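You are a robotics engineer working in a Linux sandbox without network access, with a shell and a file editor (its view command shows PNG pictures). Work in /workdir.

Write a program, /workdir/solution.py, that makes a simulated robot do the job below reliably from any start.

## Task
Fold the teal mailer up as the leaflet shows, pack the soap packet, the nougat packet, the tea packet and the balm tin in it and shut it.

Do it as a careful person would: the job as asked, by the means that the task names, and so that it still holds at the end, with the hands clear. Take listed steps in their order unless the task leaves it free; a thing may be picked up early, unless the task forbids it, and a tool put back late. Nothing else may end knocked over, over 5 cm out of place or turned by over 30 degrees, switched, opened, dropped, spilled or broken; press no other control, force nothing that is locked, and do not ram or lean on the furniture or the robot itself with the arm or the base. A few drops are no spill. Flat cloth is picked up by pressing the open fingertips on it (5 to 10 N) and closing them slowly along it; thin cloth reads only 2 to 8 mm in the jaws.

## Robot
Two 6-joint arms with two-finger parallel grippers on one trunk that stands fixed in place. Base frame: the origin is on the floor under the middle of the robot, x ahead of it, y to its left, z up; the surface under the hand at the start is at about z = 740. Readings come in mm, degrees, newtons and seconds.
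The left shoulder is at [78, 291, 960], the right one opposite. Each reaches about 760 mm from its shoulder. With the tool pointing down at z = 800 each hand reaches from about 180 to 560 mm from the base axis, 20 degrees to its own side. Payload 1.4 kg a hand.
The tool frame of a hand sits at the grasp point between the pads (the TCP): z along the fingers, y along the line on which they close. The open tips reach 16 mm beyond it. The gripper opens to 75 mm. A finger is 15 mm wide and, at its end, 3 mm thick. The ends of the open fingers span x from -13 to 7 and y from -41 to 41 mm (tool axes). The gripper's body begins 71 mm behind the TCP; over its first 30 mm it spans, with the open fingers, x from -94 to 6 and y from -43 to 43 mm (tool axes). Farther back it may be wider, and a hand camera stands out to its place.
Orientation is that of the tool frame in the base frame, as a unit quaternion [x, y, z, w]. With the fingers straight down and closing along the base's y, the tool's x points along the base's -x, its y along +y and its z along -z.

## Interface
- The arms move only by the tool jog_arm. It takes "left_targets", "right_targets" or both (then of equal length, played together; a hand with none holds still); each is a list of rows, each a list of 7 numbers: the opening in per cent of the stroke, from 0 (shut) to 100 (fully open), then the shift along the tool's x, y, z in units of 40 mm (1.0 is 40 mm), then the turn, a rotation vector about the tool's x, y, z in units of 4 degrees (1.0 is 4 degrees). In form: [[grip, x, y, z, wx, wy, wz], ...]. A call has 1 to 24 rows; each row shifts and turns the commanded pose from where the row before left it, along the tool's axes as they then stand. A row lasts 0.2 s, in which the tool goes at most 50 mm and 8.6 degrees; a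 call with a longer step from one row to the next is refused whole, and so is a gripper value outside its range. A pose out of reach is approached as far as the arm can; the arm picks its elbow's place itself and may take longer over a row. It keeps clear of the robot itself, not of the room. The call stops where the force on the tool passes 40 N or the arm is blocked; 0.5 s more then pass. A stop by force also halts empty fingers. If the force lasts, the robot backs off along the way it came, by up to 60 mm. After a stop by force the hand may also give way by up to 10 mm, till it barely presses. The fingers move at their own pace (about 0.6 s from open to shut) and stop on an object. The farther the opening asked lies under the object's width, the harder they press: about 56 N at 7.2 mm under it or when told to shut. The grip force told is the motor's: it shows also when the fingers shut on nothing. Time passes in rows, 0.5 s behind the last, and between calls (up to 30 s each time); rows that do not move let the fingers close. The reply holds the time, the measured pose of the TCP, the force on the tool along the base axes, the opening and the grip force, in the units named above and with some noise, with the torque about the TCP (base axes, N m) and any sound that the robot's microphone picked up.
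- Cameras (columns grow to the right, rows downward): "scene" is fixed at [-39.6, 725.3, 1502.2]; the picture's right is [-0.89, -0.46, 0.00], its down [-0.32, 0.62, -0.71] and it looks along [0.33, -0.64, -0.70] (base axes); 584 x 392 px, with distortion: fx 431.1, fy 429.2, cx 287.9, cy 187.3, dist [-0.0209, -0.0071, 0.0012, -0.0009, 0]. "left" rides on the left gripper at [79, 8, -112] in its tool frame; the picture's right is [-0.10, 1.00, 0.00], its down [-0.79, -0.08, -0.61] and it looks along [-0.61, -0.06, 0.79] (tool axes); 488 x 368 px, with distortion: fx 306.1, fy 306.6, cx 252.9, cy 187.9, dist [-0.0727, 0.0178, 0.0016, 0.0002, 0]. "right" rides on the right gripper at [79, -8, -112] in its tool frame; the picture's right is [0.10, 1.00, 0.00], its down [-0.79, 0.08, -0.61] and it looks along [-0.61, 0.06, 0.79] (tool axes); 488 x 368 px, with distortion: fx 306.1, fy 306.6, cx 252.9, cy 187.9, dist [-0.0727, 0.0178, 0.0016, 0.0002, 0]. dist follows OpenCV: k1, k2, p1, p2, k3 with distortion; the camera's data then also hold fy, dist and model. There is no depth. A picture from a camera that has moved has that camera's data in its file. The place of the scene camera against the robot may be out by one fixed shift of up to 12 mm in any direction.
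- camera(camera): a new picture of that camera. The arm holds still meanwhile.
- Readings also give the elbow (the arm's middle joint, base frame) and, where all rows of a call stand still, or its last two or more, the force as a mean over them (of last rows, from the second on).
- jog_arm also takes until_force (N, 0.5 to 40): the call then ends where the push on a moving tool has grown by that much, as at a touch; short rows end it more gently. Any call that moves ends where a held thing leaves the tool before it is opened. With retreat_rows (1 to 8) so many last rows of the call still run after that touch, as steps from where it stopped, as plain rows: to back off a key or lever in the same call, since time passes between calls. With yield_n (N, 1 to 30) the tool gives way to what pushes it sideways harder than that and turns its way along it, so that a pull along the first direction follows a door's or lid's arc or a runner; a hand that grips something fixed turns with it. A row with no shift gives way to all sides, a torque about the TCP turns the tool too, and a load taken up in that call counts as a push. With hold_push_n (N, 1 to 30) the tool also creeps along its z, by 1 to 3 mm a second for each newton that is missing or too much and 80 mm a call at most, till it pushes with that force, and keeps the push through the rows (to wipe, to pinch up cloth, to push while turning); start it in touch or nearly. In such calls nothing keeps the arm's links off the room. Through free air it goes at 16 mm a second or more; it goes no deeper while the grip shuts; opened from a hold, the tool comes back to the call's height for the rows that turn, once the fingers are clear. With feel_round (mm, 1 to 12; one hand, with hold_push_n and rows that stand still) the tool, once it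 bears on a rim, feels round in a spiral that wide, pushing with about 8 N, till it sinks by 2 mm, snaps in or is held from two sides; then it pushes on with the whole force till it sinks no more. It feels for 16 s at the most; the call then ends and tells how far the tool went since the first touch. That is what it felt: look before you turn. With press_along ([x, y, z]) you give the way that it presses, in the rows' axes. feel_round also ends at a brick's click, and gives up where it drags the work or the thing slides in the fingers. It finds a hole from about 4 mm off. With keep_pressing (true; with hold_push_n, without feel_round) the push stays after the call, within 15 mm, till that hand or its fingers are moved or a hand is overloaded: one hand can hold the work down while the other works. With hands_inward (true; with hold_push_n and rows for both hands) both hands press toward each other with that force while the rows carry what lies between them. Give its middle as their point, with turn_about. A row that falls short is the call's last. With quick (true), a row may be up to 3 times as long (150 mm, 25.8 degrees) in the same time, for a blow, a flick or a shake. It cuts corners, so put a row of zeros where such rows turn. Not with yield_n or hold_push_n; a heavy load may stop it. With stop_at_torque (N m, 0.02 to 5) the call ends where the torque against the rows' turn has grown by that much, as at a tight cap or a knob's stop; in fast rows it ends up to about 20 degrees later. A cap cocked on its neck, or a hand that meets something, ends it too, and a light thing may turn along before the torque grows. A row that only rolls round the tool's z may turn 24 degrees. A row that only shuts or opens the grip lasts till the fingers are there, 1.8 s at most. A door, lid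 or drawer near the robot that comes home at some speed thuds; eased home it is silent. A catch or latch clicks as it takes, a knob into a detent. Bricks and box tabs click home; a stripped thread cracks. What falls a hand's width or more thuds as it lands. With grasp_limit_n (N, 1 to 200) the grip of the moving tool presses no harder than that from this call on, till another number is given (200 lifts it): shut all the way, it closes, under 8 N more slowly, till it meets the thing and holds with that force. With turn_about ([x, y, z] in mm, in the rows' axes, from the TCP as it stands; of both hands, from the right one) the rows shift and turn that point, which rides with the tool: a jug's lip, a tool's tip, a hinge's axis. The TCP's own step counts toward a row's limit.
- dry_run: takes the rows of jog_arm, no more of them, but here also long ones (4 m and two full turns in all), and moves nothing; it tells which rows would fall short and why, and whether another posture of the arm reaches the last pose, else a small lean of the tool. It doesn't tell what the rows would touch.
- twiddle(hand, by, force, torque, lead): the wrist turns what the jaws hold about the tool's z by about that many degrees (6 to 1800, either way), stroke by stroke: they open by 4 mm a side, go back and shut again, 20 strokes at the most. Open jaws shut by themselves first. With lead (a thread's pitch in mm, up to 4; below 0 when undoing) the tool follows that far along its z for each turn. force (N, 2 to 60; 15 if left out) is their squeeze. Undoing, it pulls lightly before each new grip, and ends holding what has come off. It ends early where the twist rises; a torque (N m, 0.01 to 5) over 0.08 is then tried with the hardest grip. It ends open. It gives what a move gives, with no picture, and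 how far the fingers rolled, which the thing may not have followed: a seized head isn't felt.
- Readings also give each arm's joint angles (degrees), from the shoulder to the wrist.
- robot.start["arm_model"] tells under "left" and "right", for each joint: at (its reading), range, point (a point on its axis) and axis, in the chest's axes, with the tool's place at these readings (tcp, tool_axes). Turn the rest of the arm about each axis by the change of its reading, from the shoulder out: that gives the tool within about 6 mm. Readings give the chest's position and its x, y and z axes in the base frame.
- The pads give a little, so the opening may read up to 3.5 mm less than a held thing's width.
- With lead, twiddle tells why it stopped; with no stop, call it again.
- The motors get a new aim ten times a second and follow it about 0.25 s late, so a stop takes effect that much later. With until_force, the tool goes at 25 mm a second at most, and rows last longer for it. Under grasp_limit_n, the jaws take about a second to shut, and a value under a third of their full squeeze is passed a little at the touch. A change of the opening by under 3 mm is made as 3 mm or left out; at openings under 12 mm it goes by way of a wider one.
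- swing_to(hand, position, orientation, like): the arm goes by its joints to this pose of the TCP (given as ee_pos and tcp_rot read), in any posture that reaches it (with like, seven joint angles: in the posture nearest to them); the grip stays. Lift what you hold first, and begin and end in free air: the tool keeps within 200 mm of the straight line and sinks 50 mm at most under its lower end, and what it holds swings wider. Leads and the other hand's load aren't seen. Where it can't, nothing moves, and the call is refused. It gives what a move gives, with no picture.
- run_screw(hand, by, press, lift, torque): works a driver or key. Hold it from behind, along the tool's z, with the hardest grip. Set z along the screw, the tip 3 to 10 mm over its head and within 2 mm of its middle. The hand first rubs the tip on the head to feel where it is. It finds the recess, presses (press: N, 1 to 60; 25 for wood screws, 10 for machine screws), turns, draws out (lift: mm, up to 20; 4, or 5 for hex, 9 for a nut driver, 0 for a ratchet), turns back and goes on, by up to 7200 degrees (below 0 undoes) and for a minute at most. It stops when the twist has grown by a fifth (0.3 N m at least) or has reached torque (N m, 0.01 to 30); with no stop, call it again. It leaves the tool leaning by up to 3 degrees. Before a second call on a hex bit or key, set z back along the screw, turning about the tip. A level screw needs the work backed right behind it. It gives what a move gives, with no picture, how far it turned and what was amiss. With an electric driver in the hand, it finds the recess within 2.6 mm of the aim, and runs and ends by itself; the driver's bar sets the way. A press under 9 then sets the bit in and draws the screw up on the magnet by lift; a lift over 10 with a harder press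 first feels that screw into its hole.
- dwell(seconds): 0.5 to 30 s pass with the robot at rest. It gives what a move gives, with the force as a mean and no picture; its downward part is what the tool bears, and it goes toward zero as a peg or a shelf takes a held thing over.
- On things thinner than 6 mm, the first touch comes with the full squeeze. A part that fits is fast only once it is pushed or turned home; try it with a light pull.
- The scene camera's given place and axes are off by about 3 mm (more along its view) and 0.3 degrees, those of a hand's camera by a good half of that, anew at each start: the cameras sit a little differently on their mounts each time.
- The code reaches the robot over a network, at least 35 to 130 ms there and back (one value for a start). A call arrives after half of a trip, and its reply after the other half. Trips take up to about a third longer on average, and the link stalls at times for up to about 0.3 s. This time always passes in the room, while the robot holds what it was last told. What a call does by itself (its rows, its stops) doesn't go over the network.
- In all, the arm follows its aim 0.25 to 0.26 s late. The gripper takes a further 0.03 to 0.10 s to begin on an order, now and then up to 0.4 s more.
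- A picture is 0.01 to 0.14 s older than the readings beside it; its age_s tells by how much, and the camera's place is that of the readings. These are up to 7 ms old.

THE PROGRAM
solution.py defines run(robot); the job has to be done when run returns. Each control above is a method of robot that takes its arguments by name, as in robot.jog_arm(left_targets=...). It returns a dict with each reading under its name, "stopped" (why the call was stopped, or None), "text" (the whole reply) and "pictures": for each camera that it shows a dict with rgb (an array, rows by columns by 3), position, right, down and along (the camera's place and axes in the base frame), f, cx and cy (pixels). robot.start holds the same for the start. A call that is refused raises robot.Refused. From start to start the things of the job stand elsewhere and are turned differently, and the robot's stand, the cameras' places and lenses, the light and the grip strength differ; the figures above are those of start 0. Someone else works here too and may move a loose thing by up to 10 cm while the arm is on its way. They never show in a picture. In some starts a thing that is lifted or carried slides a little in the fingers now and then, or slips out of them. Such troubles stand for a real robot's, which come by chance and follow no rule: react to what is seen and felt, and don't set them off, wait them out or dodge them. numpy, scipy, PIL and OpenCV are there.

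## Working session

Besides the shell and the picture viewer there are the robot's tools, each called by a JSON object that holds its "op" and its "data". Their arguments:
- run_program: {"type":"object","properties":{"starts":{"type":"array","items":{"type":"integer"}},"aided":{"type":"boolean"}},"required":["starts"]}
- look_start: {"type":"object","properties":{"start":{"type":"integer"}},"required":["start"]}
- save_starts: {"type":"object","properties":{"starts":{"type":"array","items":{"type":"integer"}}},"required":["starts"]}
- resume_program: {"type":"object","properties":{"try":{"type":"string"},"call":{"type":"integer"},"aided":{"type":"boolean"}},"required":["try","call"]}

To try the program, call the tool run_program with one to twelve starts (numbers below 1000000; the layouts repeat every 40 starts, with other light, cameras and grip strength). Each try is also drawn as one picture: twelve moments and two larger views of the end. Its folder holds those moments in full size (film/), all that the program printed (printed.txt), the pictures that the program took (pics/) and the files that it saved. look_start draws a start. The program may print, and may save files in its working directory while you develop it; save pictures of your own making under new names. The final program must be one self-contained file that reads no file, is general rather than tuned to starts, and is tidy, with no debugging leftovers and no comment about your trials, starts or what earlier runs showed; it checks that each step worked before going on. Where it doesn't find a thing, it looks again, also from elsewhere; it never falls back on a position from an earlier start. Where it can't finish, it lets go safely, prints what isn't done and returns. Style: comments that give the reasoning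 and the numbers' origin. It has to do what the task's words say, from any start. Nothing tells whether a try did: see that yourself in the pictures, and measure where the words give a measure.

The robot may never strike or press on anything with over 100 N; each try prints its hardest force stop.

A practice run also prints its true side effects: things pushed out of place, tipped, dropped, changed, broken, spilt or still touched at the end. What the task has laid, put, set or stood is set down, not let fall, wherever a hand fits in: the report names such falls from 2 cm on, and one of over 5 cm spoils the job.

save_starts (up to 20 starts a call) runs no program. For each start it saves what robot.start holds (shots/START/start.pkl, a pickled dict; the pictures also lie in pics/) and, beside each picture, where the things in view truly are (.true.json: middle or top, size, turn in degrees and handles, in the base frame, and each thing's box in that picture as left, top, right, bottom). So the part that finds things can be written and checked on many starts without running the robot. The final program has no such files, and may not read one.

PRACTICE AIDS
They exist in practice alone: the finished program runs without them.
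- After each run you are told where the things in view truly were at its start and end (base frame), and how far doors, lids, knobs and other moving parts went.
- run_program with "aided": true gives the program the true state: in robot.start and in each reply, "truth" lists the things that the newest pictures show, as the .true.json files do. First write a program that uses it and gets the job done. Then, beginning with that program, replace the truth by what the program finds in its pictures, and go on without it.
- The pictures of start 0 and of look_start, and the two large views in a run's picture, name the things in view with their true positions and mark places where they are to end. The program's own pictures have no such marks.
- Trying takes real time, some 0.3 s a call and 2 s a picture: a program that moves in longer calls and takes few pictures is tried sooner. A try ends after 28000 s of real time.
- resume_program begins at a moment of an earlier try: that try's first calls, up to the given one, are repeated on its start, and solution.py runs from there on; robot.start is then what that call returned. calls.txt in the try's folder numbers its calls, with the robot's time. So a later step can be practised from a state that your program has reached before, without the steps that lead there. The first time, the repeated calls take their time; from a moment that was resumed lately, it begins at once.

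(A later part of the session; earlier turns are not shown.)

```bash
cd /workdir && cat src/f_fold.py; cat dev.py; cat mg.sh; cat full.sh
```

```text
# ----------------------------------------------------------------- folding

class Crease:
    """A point on a crease of the blank lying on the table, the direction from its flap to
    the panel that the flap folds onto, and the flap's length."""

    def __init__(self, x, y, inward, length):
        self.point, self.inward, self.length = np.array([x, y, 0.0]), inward, length

    def arc(self, radius, angle):
        """The point of the flap's underside at this radius when it is folded by `angle`."""
        across, out = level(self.inward), CARD / 2
        return (self.point + UP * out + radius * (UP * sind(angle) - across * cosd(angle))
                - out * (UP * cosd(angle) + across * sind(angle)))

    def normal(self, angle):
        """The direction in which the flap moves at that angle."""
        return UP * cosd(angle) + level(self.inward) * sind(angle)


class Folder:
    """Hand movements on the mailer, given in its frame."""

    def __init__(self, rig):
        self.rig = rig
        self.box = np.eye(4)
        self.angles = dict.fromkeys(HINGES, 0.0)
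        self.rests = {}         # the angles at which the long walls stay when left alone
        self.misses = 0         # tries at the present fold that didn't hold

    def at(self, point, rot, jaw=0.0):
        """The tool pose that puts the fingertips (or the one `jaw` mm along the tool's y) on a point."""
        return self.box @ pose(np.asarray(point, float) - rot @ (0, jaw, TIP), rot)

    def own(self, hand, point, rot, jaw=0.0):
        """The same for figures given for the right hand, mirrored across the box for the left."""
        if hand == RIGHT:
            return self.at(point, rot, jaw)
        return self.at(np.multiply(point, (-1, 1, 1)), rot * np.outer((-1, 1, 1), (1, -1, 1)), -jaw)

    def way(self, hand, direction):
        """A direction given for the right hand in the box frame, in the base frame."""
        return self.box[:3, :3] @ np.multiply(direction, (1 if hand == RIGHT else -1, 1, 1))

    def tip(self, hand, jaw=0.0):
        """Where the fingertips are in the box frame."""
        return apply(inv(self.box) @ self.rig.where(hand), (0, jaw, TIP))

    def choose(self, hand, options, path_of):
        """The first of several ways to hold the hand that keeps well off the joints' limits, else the best.
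        Each gives poses and pushes, which have to be in reach even if the mailer slips 8 mm toward the robot."""
        scores = []
        for poses, pushes in map(path_of, options):
            loaded = min(self.rig.ease(hand, [shifted(p, (x, 0, 0)) for p in poses], pushes) for x in (0, -8))
            scores.append(loaded if loaded < 0 else np.clip(self.rig.ease(hand, poses), 0, loaded))
            if scores[-1] > 12:
                break
        if max(scores) < 0:
            raise Trouble(f"the {hand} arm can't reach the mailer there")
        return options[int(np.argmax(scores))]

    def park(self, *hands, out=290.0, target=(410, 0, TABLE)):
        """Out of the other hand's way, with the camera on the middle of the table."""
        self.rig.travel({h: gaze((320, out * self.rig.arms[h].side, 1010), target) for h in hands},
                        {h: STROKE for h in hands})

    def stow(self, *hands):
        """Far out to the side, which leaves the whole middle to the other hand."""
        self.rig.travel({h: pose((310, 400 * self.rig.arms[h].side, 1000), hand_down(0, 12, 0)) for h in hands})

    def rise(self, hand, by=70.0):
        """Drop any push and go straight up."""
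        aim = self.rig.aim[hand]
        self.rig.play({hand: [aim] + self.rig.steps(aim, [shifted(aim, UP * by)], 25)})

    def press(self, hand, target, force, jaw=0.0):
        """Come down on a pose from 12 mm above, slowly as the table is hard, and lean on it."""
        rig = self.rig
        rows = rig.steps(rig.aim[hand], [shifted(target, UP * 12)], 25)
        rows += rig.steps(rows[-1], [target], 4)
        pushes = [np.zeros(3)] * len(rows) + [(0, 0, -f, jaw) for f in np.linspace(3, force, 5)]
        rig.play({hand: rows + [target] * 6}, pushes={hand: pushes})

    def prise_path(self, crease, heading, pitch, inside=11.0):
        """The hand's pose for a roll and an opening, with one fingertip `inside` mm from the crease on
        the panel that stays down; and that fingertip's place along the jaws, as a share of the opening."""
        across = level(crease.inward)
        jaw = np.sign(hand_down(heading)[:, 1] @ across) / 2

        def rolled(angle, width):
            rot = turn(np.cross(UP, across), angle) @ hand_down(heading, pitch, heading)
            return self.at(crease.point + across * inside + UP * CARD, rot, jaw * width)

        return rolled, jaw

    def prise(self, hand, creases, pitches, roll=45.0):
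        """Lift a flap off the table. No fingertip gets under flat card, so one finger presses beside
        the crease while the other squeezes the flap's edge, and the hand rolls about the first."""
        rig = self.rig
        flat, force = -2.5, 26.0        # the outer finger stands on the table, a card's thickness lower

        def path(option):
            (rolled, jaw), width = self.prise_path(*option, 15), option[0].length + 11
            lean = (*(4 * self.box[:3, :3] @ level(option[0].inward) - force * UP), 1.1 * jaw * width)
            return ([shifted(rolled(flat, STROKE), UP * 60), rolled(flat, STROKE),
                     *(rolled(a, width) for a in (flat, 20, roll)),
                     shifted(rolled(roll * 0.8, width), UP * 25), shifted(rolled(roll / 3, width), UP * 75)],
                    [0 * UP, -force * UP, lean, lean, lean, 0 * UP])

        option = self.choose(hand, [(c, c.inward + s, p) for p in pitches for c in creases for s in (90, -90)], path)
        crease, (rolled, jaw), inside = option[0], self.prise_path(*option), 11.0
        inward, width = self.box[:3, :3] @ level(crease.inward), crease.length + 11
        rig.travel({hand: shifted(rolled(flat, STROKE), UP * 60)}, {hand: STROKE})
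        # The open jaws span a flap with 17 mm to spare, and the hand skids a few as it bears down.
        for _ in range(3):
            rolled = self.prise_path(*option, inside)[0]
            self.press(hand, rolled(flat, STROKE), force, 0.55 * jaw * STROKE)
            short = 11 - (self.tip(hand, jaw * STROKE) - crease.point) @ level(crease.inward)
            note('  short', round(short, 1))
            if abs(short) < 2:
                break
            inside += short
        # The pressing finger slides under a squeeze of more than about 15 N. Should it do so under less,
        # the set widths keep it from crossing the crease before the flap is steep enough to stop it.
        lean = 4 * inward - force * UP
        rig.play({hand: [rolled(flat, g) for g in np.r_[np.linspace(STROKE, width, 4)[1:], [width] * 3]]},
                 {hand: crease.length + 1}, {hand: [(*lean, 0.6 * jaw * width)]}, grasp_limit_n=13)
        note('prise', option[0].point[:2], option[1:], 'caught', rig.gap(hand), rig.reading[hand + '_grasp_force'])
        width = min(width, max(crease.length, rig.gap(hand)))
        angles = np.r_[np.arange(flat, roll, 3), [roll] * 3]
        rig.play({hand: [rolled(a, width - 3 * a / roll) for a in angles]},
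                 {hand: crease.length + 1 - 3.1 * np.searchsorted((12, 24, 36), angles)},
                 {hand: [(*lean, 1.1 * jaw * width)]})
        kept = rig.reading[hand + "_grasp_force"] > 4
        note('  kept', rig.gap(hand), rig.reading[hand + "_grasp_force"])
        rig.play({hand: [rolled(roll, width)] * 3}, {hand: STROKE},
                 {hand: [(0, 0, -f, jaw * width) for f in (force, force / 2, 0)]}, grasp_limit_n=200)
        rig.move(hand, shifted(rolled(roll * 0.8, width), UP * 25), shifted(rolled(roll / 3, width), UP * 75), pace=20)
        note('  off')
        return kept

    def back_wall(self, hand, bend=142.0):
        """Scoop up the lid by the prised tuck and bend the back wall far over, while the other hand pins
        the floor. Both work on one line along the blank, or they would turn it."""
        rig, holder = self.rig, other(hand)
        back = Crease(0, 56.4, -90, 58)

        def mark(y, z, lean, x, swing):
            return self.own(hand, (x, y, z), rz(swing) @ hand_down(180, lean, -90))

        def pinned(x, swing):
            return self.own(hand, (x, -32, CARD + 2.5), rz(swing) @ hand_down(180, 54, 90))

        # Keys are y, z and the hand's lean. The tuck's edge lies at y = 276; the finger slides
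        # down the rising lid until it bears on the back wall itself.
        scoop = [(292, 64, 55), (292, 14, 55), (290, 4, 55), (262, 4, 55)]
        lift = [(y, z, 57) for y, z in ((258, 30), (245, 80), (205, 125), (160, 150), (115, 140), (88, 95))]
        angles = np.linspace(80, bend, 7)
        sweep = [(*back.arc(50, a)[1:], np.interp(a, (80, 120, 145), (55, 38, 30))) for a in angles]
        swings = (0, 10, -10, 20, -20, 30, -30)
        # Of the lines within 45 mm of the blank's middle, take the one nearest to where the arms reach best.
        x = float(np.clip((395 - self.box[0, 3]) / self.way(hand, (1, 0, 0))[0], -45, 45))
        swing = self.choose(hand, swings, lambda s: ([mark(*key, x, s) for key in scoop + lift + sweep], None))
        pin = pinned(x, self.choose(holder, swings, lambda s: ([pinned(x, s)] * 2, [0 * UP, -20 * UP])))
        scoop, lift, sweep = ([mark(*key, x, swing) for key in keys] for keys in (scoop, lift, sweep))
        note('back', round(x), swing)
        rig.travel({holder: shifted(pin, UP * 80), hand: scoop[0]}, {holder: 0, hand: 0})
        self.press(holder, pin, 20)
        rig.move(hand, scoop[1], pace=20)
        rig.move(hand, *scoop[2:], pace=5)
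        note('under', self.tip(hand))
        rig.move(hand, *lift, pace=12)
        push, _ = rig.drive(hand, [(p, self.way(hand, back.normal(a))) for p, a in zip(sweep, angles)], 3, 8)
        rig.robot.dwell(seconds=10)
        rig.back_off(hand, sweep[-3::-2] + [mark(110, 75, 55, x, swing), mark(135, 205, 55, x + 40, swing)], push)
        self.rise(holder, 15)
        rig.move(holder, shifted(rig.aim[holder], self.box[:3, :3] @ (0, -90, 70)))
        note('off')

    def prise_front(self, hand):
        return self.prise(hand, [Crease(x, -56.4, 90, 58.2) for x in (45, -45, 70, -70, 25, -25)], (8, 15, 0, 22))

    def prise_tuck(self, hand):
        return self.prise(hand, [Crease(x, 224.3, -90, 51.5) for x in (0, 25, -25, 48, -48)], (0, 8, 15, 22, -15))
"""dev harness: loads src/*.py into one namespace, logs, checkpoints"""
import glob,pickle,os,time,traceback
for _f in sorted(glob.glob('/workdir/src/*.py')): exec(compile(open(_f).read(),_f,'exec'))
np.set_printoptions(precision=1,suppress=True,linewidth=200)
def log(*a,**k):
    with open('log.txt','a') as f: print(*a,file=f,**k)
SHORT={'front wall':'F','back wall':'B','lid':'lid','tuck flap':'T','left front ear':'lfe','right front ear':'rfe','left back ear':'lbe','right back ear':'rbe','left outer wall':'lo','left wall top':'lt','left inner wall':'li','right outer wall':'ro','right wall top':'rt','right inner wall':'ri','left lid wing':'lw','right lid wing':'rw'}
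class Spy:
    def __init__(s,robot,n=0):
        s.robot=robot;s.Refused=robot.Refused;s.start=dict(robot.start);s.n=n;s.truth={};s.see(robot.start);s.t=0
    def see(s,r):
        s.truth={t['name']:t for t in r.get('truth',[])}
    def __getattr__(s,name):
        def call(**kw):
            r=getattr(s.robot,name)(**kw);s.n+=1;s.see(r);s.t=r.get('time',s.t)
            if r.get('stopped'): log('   #%d stopped: %s'%(s.n,r['stopped']))
            for l in r['text'].split('\n'):
                if any(w in l for w in('short','heard')): log('   #%d'%s.n,l[:200])
            return r
        return call
    def angles(s): return {v:s.truth['teal mailer '+k]['now'] for k,v in SHORT.items() if 'teal mailer '+k in s.truth}
    def state(s,only=None):
        m=s.truth.get('teal mailer');a=s.angles()
        return ('' if only else '#%d '%s.n)+s.delta(dict(a,**(dict(x=m['centre'][0],y=m['centre'][1],yaw=m['yaw'],tilt=m['tilt']) if m else {})))
    seen={}
    def delta(s,a):
        ch={k:v for k,v in a.items() if abs(v-s.seen.get(k,0))>=(0.6 if k in "FB" else 1.5)};s.seen.update(ch);return ' '.join(f'{k}={v:.0f}' for k,v in ch.items())
    def box(s):
        m=s.truth['teal mailer'];return pose([*m['centre'][:2],740],rz(m['yaw']))
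def save(name,rig,**kw):
    d={k:v for k,v in rig.__dict__.items() if k!='robot'}
    pickle.dump(dict(rig=d,n=rig.robot.n,**kw),open(f'ck_{name}.pkl','wb'));log(f'== ck {name} at call {rig.robot.n} t={rig.robot.t:.0f}')
def load(robot,run,name):
    d=pickle.load(open(glob.glob(f'/workdir/runs/{run}*/ck_{name}.pkl'.replace('/*/','/'))[0],'rb'))
    rig=Rig.__new__(Rig);rig.__dict__.update(d['rig']);rig.robot=Spy(robot,d['n']);return rig,d
def tipT(B,p,R): return B@pose(np.array(p,float)-R@[0,0,TIP],R)
def tip(rig,h,B): return apply(inv(B)@rig.where(h),[0,0,TIP])
def shot(rig,*cams):
    for c in cams or ['scene']: rig.picture(c)
def relocate(rig,h,B):
    v=rig.picture(h);f=fit_camera(v,inv(B)@v.place,(30,20,12,8,5,3,3))
    Bn=v.place@inv(f[0]);p=apply(inv(Bn)@rig.where(h),[0,0,TIP]);w=apply(Bn,[p[0],p[1],0])
    R=rz(yaw_of(Bn));return pose([*(w-R@[p[0],p[1],0])[:2],740],R)
def ptT(B,p,R,pt): return B@pose(np.array(p,float)-R@np.array(pt,float),R)
def ptat(rig,h,B,pt): return apply(inv(B)@rig.where(h),pt)
def leanof(rig,h,B):
    z=(inv(B)@rig.where(h))[:3,2];return np.degrees([np.arctan2(z[0],-z[2]),np.arctan2(z[1],-z[2])])
def segd(a0,a1,b0,b1):
    u=a1-a0;v=b1-b0;w=a0-b0
    a=(u*u).sum(-1)+1e-9;b=(u*v).sum(-1);c=(v*v).sum(-1)+1e-9;d=(u*w).sum(-1);e=(v*w).sum(-1)
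    s=np.clip((b*e-c*d)/(a*c-b*b+1e-6),0,1);t=np.clip((b*s+e)/c,0,1);s=np.clip((b*t-d)/a,0,1)
    return np.linalg.norm(w+s[...,None]*u-t[...,None]*v,axis=-1)
CAPN=['motor','back','front','cam','brk','rail','f+','f-','g+','g-','fore','wrist','w2']
def capsules(arm,q,op):
    T,P,A=arm.chain(q);s=arm.side;o=op/2
    C=np.array([[-44,0,-170,-44,0,-110,34],[-80,-28,-87,-80,28,-87,17],[-10,-28,-87,-10,28,-87,17],[85,-8,-112,85,8,-112,24],[0,0,-110,70,0,-120,14],[-44,-45,-95,-44,45,-95,14],
     [0,o+2,12,0,o+12,-60,7],[0,-o-2,12,0,-o-12,-60,7],[0,o+2,12,-80,o+12,-58,7],[0,-o-2,12,-80,-o-12,-58,7]],float)
    return np.r_[apply(T,C[:,:3]),P[2:5]],np.r_[apply(T,C[:,3:6]),P[3:6]],np.r_[C[:,6],40,50,30]
def clearance(arms,q,op=(0,0)):
    a0,a1,ra=capsules(arms[LEFT],q[0],op[0]);b0,b1,rb=capsules(arms[RIGHT],q[1],op[1])
    d=segd(a0[:,None],a1[:,None],b0[None],b1[None])-ra[:,None]-rb;i,j=np.unravel_index(d.argmin(),d.shape)
    return round(d.min()),CAPN[i],CAPN[j]
def offline(i=15):
    st=pickle.load(open(f'/workdir/shots/{i}/start.pkl','rb'));return {h:Arm(st,h) for h in HANDS}
def ik(arm,T,push=None):
    az=np.degrees(np.arctan2(T[1,3]-300*arm.side,T[0,3]-60));best=None
    for roll in (0,-80,80):
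        c,q,m=arm.command_for(T,np.array([-az,30,90,60,90,roll]),push)
        if m<.5: return q
def guarded(f):
    def run(robot):
        t=time.time()
        try: f(robot)
        except Exception: log(traceback.format_exc()[-500:])
        log('wall %.0f'%(time.time()-t))
    return run
SPY=[None]
def note(*a,end=None): log(*a,'|',SPY[0].state(end) if SPY[0] else '',end=';  ' if end else None)
_load=load
def load(robot,run,name):
    rig,d=_load(robot,run,name);SPY[0]=rig.robot;return rig,d
def fresh(robot):
    SPY[0]=Spy(robot);return Rig(SPY[0])
def truebox(spy):
    m=spy.truth['teal mailer'];B=pose([*m['centre'][:2],740],rz(m['yaw']));P=[];Q=[]
    for k,t in spy.truth.items():
        for nm,x in(('left outer wall',-98.3),('right outer wall',98.3)):
            if k.endswith(nm): P.append([x,0]);Q.append(t['pivot'][:2])
        for nm,y in(('front wall',-56.4),('back wall',56.4)):
            if k.endswith(nm): P.append([0,y]);Q.append(t['pivot'][:2])
    P=np.array(P+[[0,0]],float);Q=np.array(Q+[m['centre'][:2]])
    f=lambda x:np.r_[(P@rz(x[2])[:2,:2].T+x[:2]-Q).ravel(),x[2]-m['yaw']]
    x=least_squares(f,[*m['centre'][:2],m['yaw']]).x;return pose([x[0],x[1],740],rz(x[2]))
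def cheat(F,off=(3.8,-.4,0)):
    F.rig.picture('scene');F.box=shifted(truebox(F.rig.robot),off);note('box',F.box[:2,3],round(yaw_of(F.box),1))
DEBUG=False
ALL=[]
def keep(name,obj):
    import gzip;pickle.dump(obj,open(name+'.pkl','wb'))
def renew(v,gap=0,rig=None):
    d=dict(rgb=v.rgb,right=v.place[:3,0],down=v.place[:3,1],along=v.place[:3,2],position=v.place[:3,3],f=v.focal[0],fy=v.focal[1],cx=v.centre[0],cy=v.centre[1],dist=v.dist)
    w=View(d,v.name)
    if v.name in HANDS: w.hide(v.place@inv(v.seat),gap)
    return w
def miss(F,thing,place):
    q='';t=F.rig.robot.truth.get(thing.name)
    if place is None: return None,q
    if not t: return place[:2,3].round(),q
    return place[:2,3].round(),'err',place[:2,3]-t['centre'][:2],0 if thing.round else round((yaw_of(place)-t['yaw']+90)%180-90),q
def slim(v):
    w=View.__new__(View);w.__dict__.update({k:x for k,x in v.__dict__.items() if k not in('cool','teal','warm','hue','vivid','bright','chroma')});return w
def fat(v):
    w=renew(v);w.clear=v.clear;return w
LONG={'F':'front','B':'back','lid':'lid','T':'tuck','lfe':'left front ear','rfe':'right front ear','lbe':'left back ear','rbe':'right back ear','lo':'left outer','lt':'left top','li':'left inner','ro':'right outer','rt':'right top','ri':'right inner','lw':'left wing','rw':'right wing'}
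SEEN=[]
def seen(F,views,before,doubtful,agreement):
    spy=F.rig.robot;tb=truebox(spy) if 'teal mailer' in spy.truth else None;ta=spy.angles()
    SEEN.append(dict(V=[slim(v) for v in views],before=before,doubtful=doubtful,fixed=F.fixed,box=F.box,angles=dict(F.angles),tb=tb,ta=dict(spy.seen),n=spy.n))
    bad={k:round(F.angles[LONG[k]]) for k,v in ta.items() if abs(F.angles[LONG[k]]-v)>7 or LONG[k] in doubtful}
    note('SEE',F.box[:2,3].round(),round(yaw_of(F.box),1),'' if tb is None else 'err %.0f %.0f %.1f'%(*(F.box-tb)[:2,3],wrap(yaw_of(F.box)-yaw_of(tb))),' '.join(f'{k}~{v}' for k,v in bad.items()),'%.2f'%agreement)
def ck(F,name): save(name,F.rig,F={k:v for k,v in F.__dict__.items() if k!='rig'})
Arm.least=np.array([-148.,-88,24,-88,2,-118])
def resume(robot,run,name):
    rig,d=load(robot,run,name);F=Job(rig);F.__dict__.update(d['F']);return F
STAGES=['calibrate','clear_table','line_up','calibrate','stand_back_wall','face_robot','stand_front_wall','fold_ears','stand_outer_walls','lock_side_walls','pack_all','fold_wings','close_lid']
def stages(F,a=0,b=None):
    try:
        for i,n in list(enumerate(STAGES))[a:b]: getattr(F,n)();ck(F,str(i+1))
    finally:
        keep('views',dict(V=[(n,slim(v)) for n,v in ALL],hue=F.table and F.table.chroma));keep('seen',SEEN)
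def auto(robot,*cands):
    """resume from whichever of the checkpoints 'run:ck' matches robot.start"""
    for c in cands:
        run,name=c.split(':')
        for f in glob.glob(f'/workdir/runs/{run}*/ck_{name}.pkl'):
            r=pickle.load(open(f,'rb'))['rig']['reading']
            if np.abs(np.array(r['left_joint angles']+r['right_joint angles'])-np.array(robot.start['left_joint angles']+robot.start['right_joint angles'])).max()<0.25 and abs(r['time']-robot.start['time'])<3:
                log('resumed',f.split('/')[-2],name);return resume(robot,f.split('/')[-2]+'/',name),int(name)
    raise Exception('no checkpoint matches')
DEBUG_SKIP=[]
MODE=['H']
def spoil(F):
    """makes the first try at the right lock fail, to practise the second"""
    real=Job.draw_tabs;n=[0]
    def draw(self,hand):
        n[0]+=1
        return real(self,hand) if n[0]>7 else False
    Job.draw_tabs=draw
    return F
ROWS=[];STAGE=[0]
_play=Rig.play
def _recorded(self,paths,*a,**k):
    import sys
    f=sys._getframe(1);names=[]
    while f and len(names)<12: names.append(f.f_code.co_name);f=f.f_back
    for h,p in paths.items(): ROWS.append((STAGE[0],getattr(self.robot,'n',0),h,np.array(list(p)),[n for n in names if n not in('move','travel','persist','attempt','step','<lambda>','stages','run','press','fold','<module>')]))
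    return _play(self,paths,*a,**k)
Rig.play=_recorded
def stages(F,a=0,b=None):
    try:
        for i,n in list(enumerate(STAGES))[a:b]: STAGE[0]=i+1;getattr(F,n)();ck(F,str(i+1))
    finally:
        keep('views',dict(V=[(n,slim(v)) for n,v in ALL],hue=F.table and F.table.chroma));keep('seen',SEEN);keep('rows',ROWS)
# mg.sh end 'pre-code' run:ck ...  -> solution.py resuming at whichever checkpoint matches
end=$1; pre=$2; shift; shift
cat > /workdir/solution.py <<EOT
import sys;sys.path.insert(0,'/workdir')
import dev
from dev import *
@guarded
def run(robot):
    F,k=auto(robot,*'$*'.split())
    $pre
    stages(F,k,$end)
EOT
for c in "$@"; do grep -H "== ck ${c#*:} " /workdir/runs/${c%:*}*/log.txt | sed 's#/workdir/runs/##; s#/log.txt:==##'; done
cat > /workdir/solution.py <<EOT
import sys;sys.path.insert(0,'/workdir')
from dev import *
@guarded
def run(robot):
    stages(Job(fresh(robot)),0${1:+,$1})
EOT
```

```bash
cd /workdir && cat src/b_arm.py; grep -n "def persist" -A22 src/*.py; grep -n "def withdraw" -A25 src/*.py
```

```text
# -------------------------------------------------------------------- arms

JOINTS = [0, 1, 3, 4, 5, 6]     # the third of the seven listed joints is a fixed dummy
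TIP = 16.0                      # the fingertips reach this far beyond the TCP
STROKE = 75.0
# Degrees by which each joint yields per N m of gravity load without its motor
# noticing, and rough link masses (kg) for that load; both fitted to camera measurements.
SAG = np.array([0.0, 0.06, 0.12, 0.7, 0.5, 0.0])
MASSES = (1.2, 1.0, 0.45, 0.4, 0.9)
# The motors hold their aim like springs (N m per radian, from force against lag).
STIFFNESS = np.array([80.0, 80.0, 80.0, 11.0, 10.0, 10.0])
FLEX = 0.6                      # mm a newton by which links and gears give unseen by the motors
# Corners of the gripper's body and the hand camera (tool frame).
HULL = np.array([(x, y, z) for x in (-94, 6) for y in (-43, 43) for z in (-71, -101)] + [(95, 0, -112)]
                + [(-44 + x, y, -170) for x, y in ((34, 0), (-34, 0), (0, 34), (0, -34))], float)
# The robot's own collision check, as dry_run shows it: balls on the hand (x, y, z, radius) keep out of the
# plate that carries the arms (its front, side and top) and out of each arm's foot (its radius and top).
BALLS = np.array([(x, y * side, z, radius) for side in (-1, 1) for x, y, z, radius in (
    (-78, 28, -84, 23), (-10, 39, -53, 39), (91, 13, -119, 17), (-8, 34, -6, 31), (-80, 47, -60, 30),
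    (-44, 0, -170, 34))], float)
PLATE, FOOT = np.array([150.0, 422.0, 851.0]), np.array([48.0, 985.0])


def off_plate(points):
    """The vectors (x, y) to points from the nearest places on that plate."""
    return points[..., :2] - np.clip(points[..., :2], (-np.inf, -PLATE[1]), PLATE[:2])


def jog_rows(poses, opening):
    """The rows that lead from each commanded pose to the next, in the robot's units."""
    steps = [inv(a) @ b for a, b in zip(poses, poses[1:])]
    grip = float(np.clip(100 * opening / STROKE, 0, 100))
    return [[grip, *(s[:3, 3] / 40).tolist(), *(rotvec(s[:3, :3]) / 4).tolist()] for s in steps]


class Arm:
    """Kinematics of one arm, with the joint offsets that put its readings right."""

    def __init__(self, start, hand):
        model = start["arm_model"][hand]
        chest = np.array(start["chest position"], float)
        self.hand = hand
        self.side = 1 if hand == LEFT else -1
        self.rest = np.array(model["at"], float)[JOINTS]
        self.low, self.high = np.array(model["range"], float)[JOINTS].T
        self.least = np.maximum(self.low, (-360, -360, 24, -360, -360, -360))   # the elbow is straight at 14
        self.points = np.array(model["point"], float)[JOINTS] + chest
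        self.axes = np.array([unit(a) for a in np.array(model["axis"])[JOINTS]])
        tool = Rotation.from_matrix(np.array(model["tool_axes"]).T).as_matrix()
        self.tool = pose(np.array(model["tcp"]) + chest, tool)
        self.offsets = np.zeros(6)
        self.mount = np.eye(4)      # error of the camera's seat on the hand

    def chain(self, q):
        """Tool pose, and a point and the axis of each joint, at joint angles q."""
        rot, shift = np.eye(3), np.zeros(3)
        points, axes = np.empty((6, 3)), np.empty((6, 3))
        for i in range(6):
            points[i], axes[i] = rot @ self.points[i] + shift, rot @ self.axes[i]
            rot = rot @ turn(self.axes[i], q[i] - self.rest[i])
            shift = points[i] - rot @ self.points[i]
        return pose(shift, rot) @ self.tool, points, axes

    def forward(self, q):
        return self.chain(q)[0]

    def solve(self, target, q):
        """Joint angles nearest to q for a tool pose, and the miss in mm (1 degree counts 3.5 mm)."""
        q = np.array(q, float)
        for _ in range(40):
            tool, points, axes = self.chain(q)
            spin = np.radians(rotvec(target[:3, :3] @ tool[:3, :3].T))
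            miss = np.r_[target[:3, 3] - tool[:3, 3], 200 * spin]
            if np.linalg.norm(miss) < 0.05:
                break
            jac = np.vstack([np.cross(axes, tool[:3, 3] - points).T, 200 * axes.T])
            step = np.degrees(np.linalg.solve(jac.T @ jac + 25 * np.eye(6), jac.T @ miss))
            q = np.clip(q + step * min(1, 20 / np.abs(step).max()), self.low, self.high)
        return q, np.linalg.norm(miss)

    def sag(self, q):
        """Degrees by which the joints yield to the arm's own weight."""
        tool, points, axes = self.chain(q)
        centres = [(points[1] + points[2]) / 2, (points[2] + points[3]) / 2, points[3], points[4],
                   apply(tool, (-40, 0, -110))]
        torque = np.zeros(6)
        for centre, mass, carried_by in zip(centres, MASSES, (2, 3, 3, 4, 6)):
            moment = np.cross(centre - points[:carried_by], (0, 0, -9.81e-3 * mass))
            torque[:carried_by] += (moment * axes[:carried_by]).sum(1)
        return SAG * torque

    def error(self, q):
        """The rigid motion that takes the pose read at q to the true one."""
        return self.forward(q + self.offsets + self.sag(q)) @ inv(self.forward(q))

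    def give(self, q, push):
        """Degrees by which the joints lag their aim while the tool exerts `push`: a force in the
        base frame, at the fingertips or at the place along the jaws' line that a fourth number gives."""
        tool, points, axes = self.chain(q)
        at = apply(tool, (0, push[3] if len(push) > 3 else 0, TIP))
        torque = np.cross(axes, at - points) @ push[:3] / 1000
        return np.degrees(torque / STIFFNESS)

    def yielding(self, q, way, jaw=0.0):
        """By how much (mm, base frame) the fingertip lags its aim for each newton that it pushes this way."""
        tip = (0, jaw, TIP)
        return apply(self.forward(q + self.give(q, (*way, jaw))), tip) - apply(self.forward(q), tip) + FLEX * way

    def command_for(self, target, q, push=None):
        """The pose to ask for so that the tool truly comes to `target` and pushes there with the
        force `push`; the joint angles asked; the miss."""
        bias = self.offsets + self.sag(q)
        true_q, miss = self.solve(target, q + bias)
        q = true_q - self.offsets - self.sag(true_q - bias)
        if push is not None:
            q = q + self.give(q, push)
        asked = np.clip(q, self.least + 0.5, self.high - 0.5)
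        return self.forward(asked), asked, miss + 2 * np.abs(asked - q).sum()

    def posture(self, target):
        """Joint angles for a true pose, whatever the arm's present ones; None if out of reach."""
        bearing = np.degrees(np.arctan2(target[1, 3] - self.points[0, 1], target[0, 3] - self.points[0, 0]))
        for roll in (0, -80, 80):
            _, q, miss = self.command_for(target, np.array([-bearing, 40, 85, 45, 90, roll]))
            if miss < 0.5:
                return q
        return None

    def clearance(self, command):
        """How far (mm) the hand is from the robot's body."""
        x, y, z = apply(command, BALLS[:, :3]).T
        radius = np.hypot(x - self.points[0, 0], y - self.points[0, 1])
        beyond = (np.c_[x, np.abs(y), z] - PLATE, np.c_[radius, z] - FOOT)
        return min((np.linalg.norm(np.maximum(b, 0), axis=1) - BALLS[:, 3]).min() for b in beyond)

    def margin(self, q):
        """Degrees left to the nearest joint limit."""
        return min((q - self.least).min(), (self.high - q).min())


class Rig:
    """The robot's controls in terms of true tool poses."""

    carrying = False    # whether a hand holds one of the things
    clicks = 0          # how many have been heard so far
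    stop = ""           # why the last move was stopped
    table = None        # its map, once it has been surveyed

    def __init__(self, robot):
        self.robot = robot
        self.reading = robot.start
        self.arms = {h: Arm(robot.start, h) for h in HANDS}
        self.command = {h: self.read_pose(h) for h in HANDS}
        self.opening = {h: self.reading[h + "_opening"] for h in HANDS}
        self.aim = {h: self.where(h) for h in HANDS}

    def read_pose(self, hand):
        rot = Rotation.from_quat(self.reading[hand + "_tcp_rot"]).as_matrix()
        return pose(self.reading[hand + "_ee_pos"], rot)

    def joints(self, hand):
        return np.array(self.reading[hand + "_joint angles"], float)[JOINTS]

    def where(self, hand):
        """The tool's true pose."""
        return self.arms[hand].error(self.joints(hand)) @ self.read_pose(hand)

    def force(self, hand):
        return np.array(self.reading[hand + "_force"], float)

    def gap(self, hand):
        return self.reading[hand + "_opening"]

    @staticmethod
    def steps(first, waypoints, pace=40.0, spin=7.5):
        """One pose a row along straight legs; a row may take 50 mm and 8.6 degrees at the most."""
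        rows = []
        for point in waypoints:
            distance, angle = apart(first, point)
            count = max(1, int(np.ceil(max(distance / pace, angle / spin) - 1e-6)))
            rows += [blend(first, point, (i + 1) / count) for i in range(count)]
            first = point
        return rows

    def trace(self, hand, rows, q=None, pushes=None, room=8.0, slack=0.5):
        """Commands and joint angles for true poses, or None where the arm would miss
        one by more than `slack` or have less than `room` to the robot's body."""
        arm = self.arms[hand]
        q = self.joints(hand) if q is None else q
        commands, angles = [], []
        for i, row in enumerate(rows):
            command, q, miss = arm.command_for(row, q, None if pushes is None else pushes[min(i, len(pushes) - 1)])
            if miss > slack or arm.clearance(command) < room:
                return None
            commands.append(command)
            angles.append(q)
        return commands, angles

    def play(self, paths, openings=None, pushes=None, **options):
        """Run true poses, one a row, for one hand or both. False if the call was stopped."""
        count = max(len(p) for p in paths.values())
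        plan = {}
        for hand, path in paths.items():
            path = list(path) + [path[-1]] * (count - len(path))
            # Paths are checked strictly when they are chosen; here a near miss is better than giving up.
            traced = self.trace(hand, path, pushes=(pushes or {}).get(hand), room=-6, slack=7)
            if traced is None:
                raise Trouble(f"the {hand} arm can't reach where it has to go")
            gaps = list(np.atleast_1d((openings or {}).get(hand, self.opening[hand])))
            plan[hand] = list(zip(path, traced[0], gaps + [gaps[-1]] * (count - len(gaps))))
        done = 0
        while done < count:
            rows, ends, command = {hand: [] for hand in plan}, [], dict(self.command)
            for i in range(done, count):
                # A change of push moves the command too, which can make a row longer than allowed.
                parts = max(len(self.steps(command[h], [plan[h][i][1]], 49, 8.4)) for h in plan)
                if len(ends) + parts > 24:
                    break
                ends += [i] * parts
                for hand in plan:
                    marks = [blend(command[hand], plan[hand][i][1], k / parts) for k in range(parts + 1)]
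                    rows[hand] += jog_rows(marks, plan[hand][i][2])
                    command[hand] = marks[-1]
            try:
                self.reading = self.robot.jog_arm(**{h + "_targets": r for h, r in rows.items()}, **options)
            except self.robot.Refused as refusal:
                raise Trouble(f"a move was refused: {refusal}") from None
            self.clicks += sum(line.count("click") for line in self.reading["text"].splitlines() if "heard" in line)
            done = ends[-1] + 1
            for hand in plan:
                self.aim[hand], self.command[hand], self.opening[hand] = plan[hand][done - 1]
            self.stop = why = self.reading["stopped"] or ""
            if why or "out of reach" in self.reading["text"]:
                # A springy flap that touches both fingers and gives way counts as a lost hold.
                row = re.search(r"row (\d+)", why)
                harmless = "left the tool" in why and not self.carrying
                # A stop sets the commands of both hands back to poses that aren't told.
                for hand in sorted(HANDS, key=lambda h: h in plan):
                    if hand in plan or not harmless:
                        self.command[hand], self.aim[hand] = self.read_pose(hand), self.where(hand)
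                    self.restate(hand)
                if not harmless:
                    return False
                if row:
                    done = max(ends[min(int(row[1]), len(ends)) - 1], ends[0] + (ends[0] < count - 1))
        return True

    def restate(self, hand):
        """Rows only tell changes; swing_to is the one control that sets a command outright."""
        command = self.command[hand]
        with suppress(self.robot.Refused):
            self.reading = self.robot.swing_to(hand=hand, position=command[:3, 3].tolist(),
                                               orientation=Rotation.from_matrix(command[:3, :3]).as_quat().tolist(),
                                               like=list(self.reading[hand + "_joint angles"]))

    def move(self, hand, *waypoints, pace=40.0, spin=7.5, opening=None, **options):
        """Go straight through waypoints at so many mm and degrees a row."""
        rows = self.steps(self.aim[hand], waypoints, pace, spin)
        return self.play({hand: rows}, None if opening is None else {hand: opening}, **options)

    def ease(self, hand, waypoints, pushes=None):
        """The least joint margin along these poses; -1 if the arm can't take them all."""
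        q = self.arms[hand].posture(waypoints[0])
        traced = None if q is None else self.trace(hand, waypoints, q, pushes)
        return -1 if traced is None else min(self.arms[hand].margin(q) for q in traced[1])

    def route(self, hand, goal):
        """Rows to a pose in free air. The position goes straight, but the turn follows the joints,
        since the shortest turn may lie beyond the wrist's range."""
        arm, start = self.arms[hand], self.aim[hand]
        first, last = self.joints(hand), arm.posture(goal)
        if last is None:
            raise Trouble(f"the {hand} arm can't reach where it has to go")
        count = int(max(np.abs(last - first).max() / 6.5, apart(start, goal)[0] / 36, apart(start, goal)[1] / 6.5)) + 1
        shares = np.arange(1, count + 1) / count
        swung = [arm.error(q) @ arm.forward(q) for q in first + shares[:, None] * (last - first)]
        straight = [pose(blend(start, goal, s)[:3, 3], t[:3, :3]) for s, t in zip(shares, swung)]
        swung = [shifted(t, (0, 0, max(0, s[2, 3] - t[2, 3]))) for s, t in zip(straight, swung)]
        # Close to the robot's body the way has to bow out.
        rooms, bows = [3], [(0, 0, 0), (30, 0, 0), (60, 0, 0)]
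        if self.carrying:
            # Between the plate's corner and the leaflet it may have to bow sideways or up as well.
            # BALLS may be out by a centimetre, so a way with more room than that comes first.
            rooms.insert(0, 15)
            bows += [(out, out * arm.side, up) for up in (0, 40, 80, 120) for out in (0, 25, 50, 75, -40, -80)]
        for room, bow, rows in product(rooms, np.array(bows), (straight, swung)):
            rows = [shifted(row, bow * min(1, 2 * sind(180 * s))) for s, row in zip(shares, rows)]
            if (not self.carrying or self.table.passes([start, *rows])) and self.trace(hand, rows, room=room):
                return rows
        return swung

    def allows(self, hand, poses):
        """Whether the robot's own check, which knows the shape of its body, lets a hand travel
        to the first of these poses and go on through the others."""
        traced = self.trace(hand, self.route(hand, poses[0]) + poses[1:], room=0)
        if traced is None:
            return False
        commands = traced[0][::-1][::len(traced[0]) // 24 + 1][::-1]
        with suppress(self.robot.Refused):
            rows = jog_rows([self.command[hand], *commands], STROKE)
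            return "fall short" not in self.robot.dry_run(**{hand + "_targets": rows})["text"]
        return False

    def travel(self, goals, openings=None):
        """Go to poses in free air. A row that falls a little short, close to the robot's body, does no harm."""
        for _ in range(3):
            if self.play({h: self.route(h, goal) for h, goal in goals.items()}, openings):
                return
            if self.stop:
                break
        raise Trouble("an arm was stopped on its way")

    def settle(self, hand, target, rounds=2, most=25.0):
        """Make up for the lag that friction and load leave between the aim and the hand."""
        for _ in range(rounds):
            lag = apply(target, (0, 0, TIP)) - apply(self.where(hand), (0, 0, TIP))
            lead = self.aim[hand][:3, 3] + lag - target[:3, 3]
            if np.linalg.norm(lag) < 1.2 or np.linalg.norm(lead) > most:
                break
            self.play({hand: [shifted(self.aim[hand], lag)] * 2})

    def drive(self, hand, marks, force, most, jaw=0.0):
        """Go through close (pose, direction) marks against a flap that resists along those directions.
        The arm gives 2 to 11 mm a newton, so each step is led by the force that the last lag showed.
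        Gives the last push, and the share of the marks that were reached."""
        arm, tip = self.arms[hand], (0, jaw, TIP)
        for reached, (mark, way) in enumerate(list(marks) + [marks[-1]]):
            for _ in range(5):
                push, target = force * way, shifted(mark, way * force * FLEX)
                if not self.play({hand: self.steps(self.aim[hand], [target], 12)}, pushes={hand: [(*push, jaw)]}):
                    raise Trouble("a flap is stuck")
                soft = arm.yielding(self.joints(hand), way, jaw)
                lag = apply(target, tip) - apply(self.where(hand), tip)
                if DEBUG: note('d%.1f' % force, *lag.round().astype(int), end=' ')
                force = float(np.clip(force + lag @ soft / (soft @ soft + 2), 0, most))
                if lag @ way < 6:
                    break
            else:
                break
        return push, reached / len(marks)

    def track(self, hand, marks, most=45.0):
        """Go through close (pose, opening) marks under a load whose direction isn't known:
        the lag that is left at each mark is added to the lead of the next aim."""
        lead = np.zeros(3)
        for mark, opening in marks:
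            for _ in range(4):
                # Should the flap slip away, the hand must not strike the table.
                lead[2] = max(lead[2], TABLE - 6 - apply(mark, (0, 0, TIP))[2])
                rows = self.steps(self.aim[hand], [shifted(mark, lead)], 8, 4)
                if not self.play({hand: rows}, {hand: np.linspace(self.opening[hand], opening, len(rows) + 1)[1:]}):
                    raise Trouble("a flap is stuck")
                lag = apply(mark, (0, 0, TIP)) - apply(self.where(hand), (0, 0, TIP))
                if DEBUG: note('t', *lag.round().astype(int), end=' ')
                lead = lead + 0.9 * lag
                lead *= most / max(most, np.linalg.norm(lead))
                if np.linalg.norm(lag) < 4.5:
                    break
            if DEBUG: note('lead', lead.round())

    def back_off(self, hand, waypoints, push, pace=15.0):
        """Leave a loaded pose, dropping the push over the first rows."""
        rows = self.steps(self.aim[hand], waypoints, pace)
        self.play({hand: rows}, pushes={hand: [push * share for share in (0.75, 0.5, 0.25, 0)]})

    def loosen(self, hand):
        """Open the jaws by 20 mm wherever the hand is."""
        self.opening[hand] = min(self.gap(hand) + 20, STROKE)
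        with suppress(self.robot.Refused):
            rows = jog_rows([self.command[hand]] * 5, self.opening[hand])
            self.reading = self.robot.jog_arm(**{hand + "_targets": rows}, grasp_limit_n=200)

    def grip(self, hand, opening, **options):
        return self.play({hand: [self.aim[hand]]}, {hand: opening}, **options)

    def picture(self, camera):
        """A new view; that of a hand is placed by the calibration."""
        view = View(self.robot.camera(camera=camera)["pictures"][camera], camera)
        if camera in HANDS:
            view.q, view.tool = self.joints(camera), self.read_pose(camera)
            view.seat = inv(view.tool) @ view.place
            view.place = self.where(camera) @ view.seat @ self.arms[camera].mount
            view.hide(self.where(camera), self.gap(camera))
        return view

    def look(self, hand):
        """A hand's picture once the arm has come to rest, as a picture is older than the readings."""
        self.reading = self.robot.dwell(seconds=0.5)
        return self.picture(hand)
src/i_things.py:308:    def persist(self, complaint, step, done, look=lambda: None, tries=5):
src/i_things.py-309-        """Repeat a step until a check shows that it has worked."""
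src/i_things.py-310-        for _ in range(tries):
src/i_things.py-311-            try:
src/i_things.py-312-                if done():
src/i_things.py-313-                    return
src/i_things.py-314-                step()
src/i_things.py-315-            except Trouble as trouble:
src/i_things.py-316-                note('TROUBLE', trouble)
src/i_things.py-317-                self.withdraw()
src/i_things.py-318-            look()
src/i_things.py-319-        if not done():
src/i_things.py-320-            raise Trouble(complaint)
src/i_things.py-321-
src/i_things.py-322-    def put_back(self, hand, source):
src/i_things.py-323-        """Set a thing that is still in the jaws down where it was picked up."""
src/i_things.py-324-        rig = self.rig
src/i_things.py-325-        if rig.gap(hand) > 20 and rig.reading[hand + "_grasp_force"] > 2:
src/i_things.py-326-            if apart(rig.aim[hand], self.box)[0] < 170:
src/i_things.py-327-                rig.move(hand, shifted(rig.aim[hand], UP * (source[2, 3] + 85 - rig.aim[hand][2, 3])), pace=15)
src/i_things.py-328-            rig.travel({hand: shifted(source, UP * 40)})
src/i_things.py-329-            rig.move(hand, source, pace=8)
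src/i_things.py-330-
src/i_things.py:331:    def withdraw(self):
src/i_things.py-332-        """Let go and get both hands up and out of the way."""
src/i_things.py-333-        rig = self.rig
src/i_things.py-334-        if rig.carrying:
src/i_things.py-335-            with suppress(Trouble):
src/i_things.py-336-                self.put_back(*self.source)
src/i_things.py-337-        rig.carrying = False
src/i_things.py-338-        for hand in HANDS:
src/i_things.py-339-            if rig.reading[hand + "_grasp_force"] > 2:
src/i_things.py-340-                rig.loosen(hand)
src/i_things.py-341-            for by in (UP * 90, rig.aim[hand][:3, 2] * -90, (40, 0, 80), (-40, 0, 80)):
src/i_things.py-342-                with suppress(Trouble):
src/i_things.py-343-                    if rig.aim[hand][2, 3] > 900 or rig.move(hand, shifted(rig.aim[hand], by), pace=20):
src/i_things.py-344-                        break
src/i_things.py-345-        for hand in HANDS * 2:
src/i_things.py-346-            with suppress(Trouble):
src/i_things.py-347-                self.park(hand)
src/i_things.py-348-
src/i_things.py-349-    def pack(self, thing):
src/i_things.py-350-        """Set a thing down in its slot; one that doesn't lie ready for that is laid ready first."""
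src/i_things.py-351-        rig = self.rig
src/i_things.py-352-        self.sight(thing)
src/i_things.py-353-        hand = self.hand_for(thing)
src/i_things.py-354-        grasp, place = self.packing_grasp(thing, hand, thing.place)
src/i_things.py-355-        if place is None or thing.on_edge or thing.failed_grips >= 2:
src/i_things.py-356-            return self.set_aside(thing)
```

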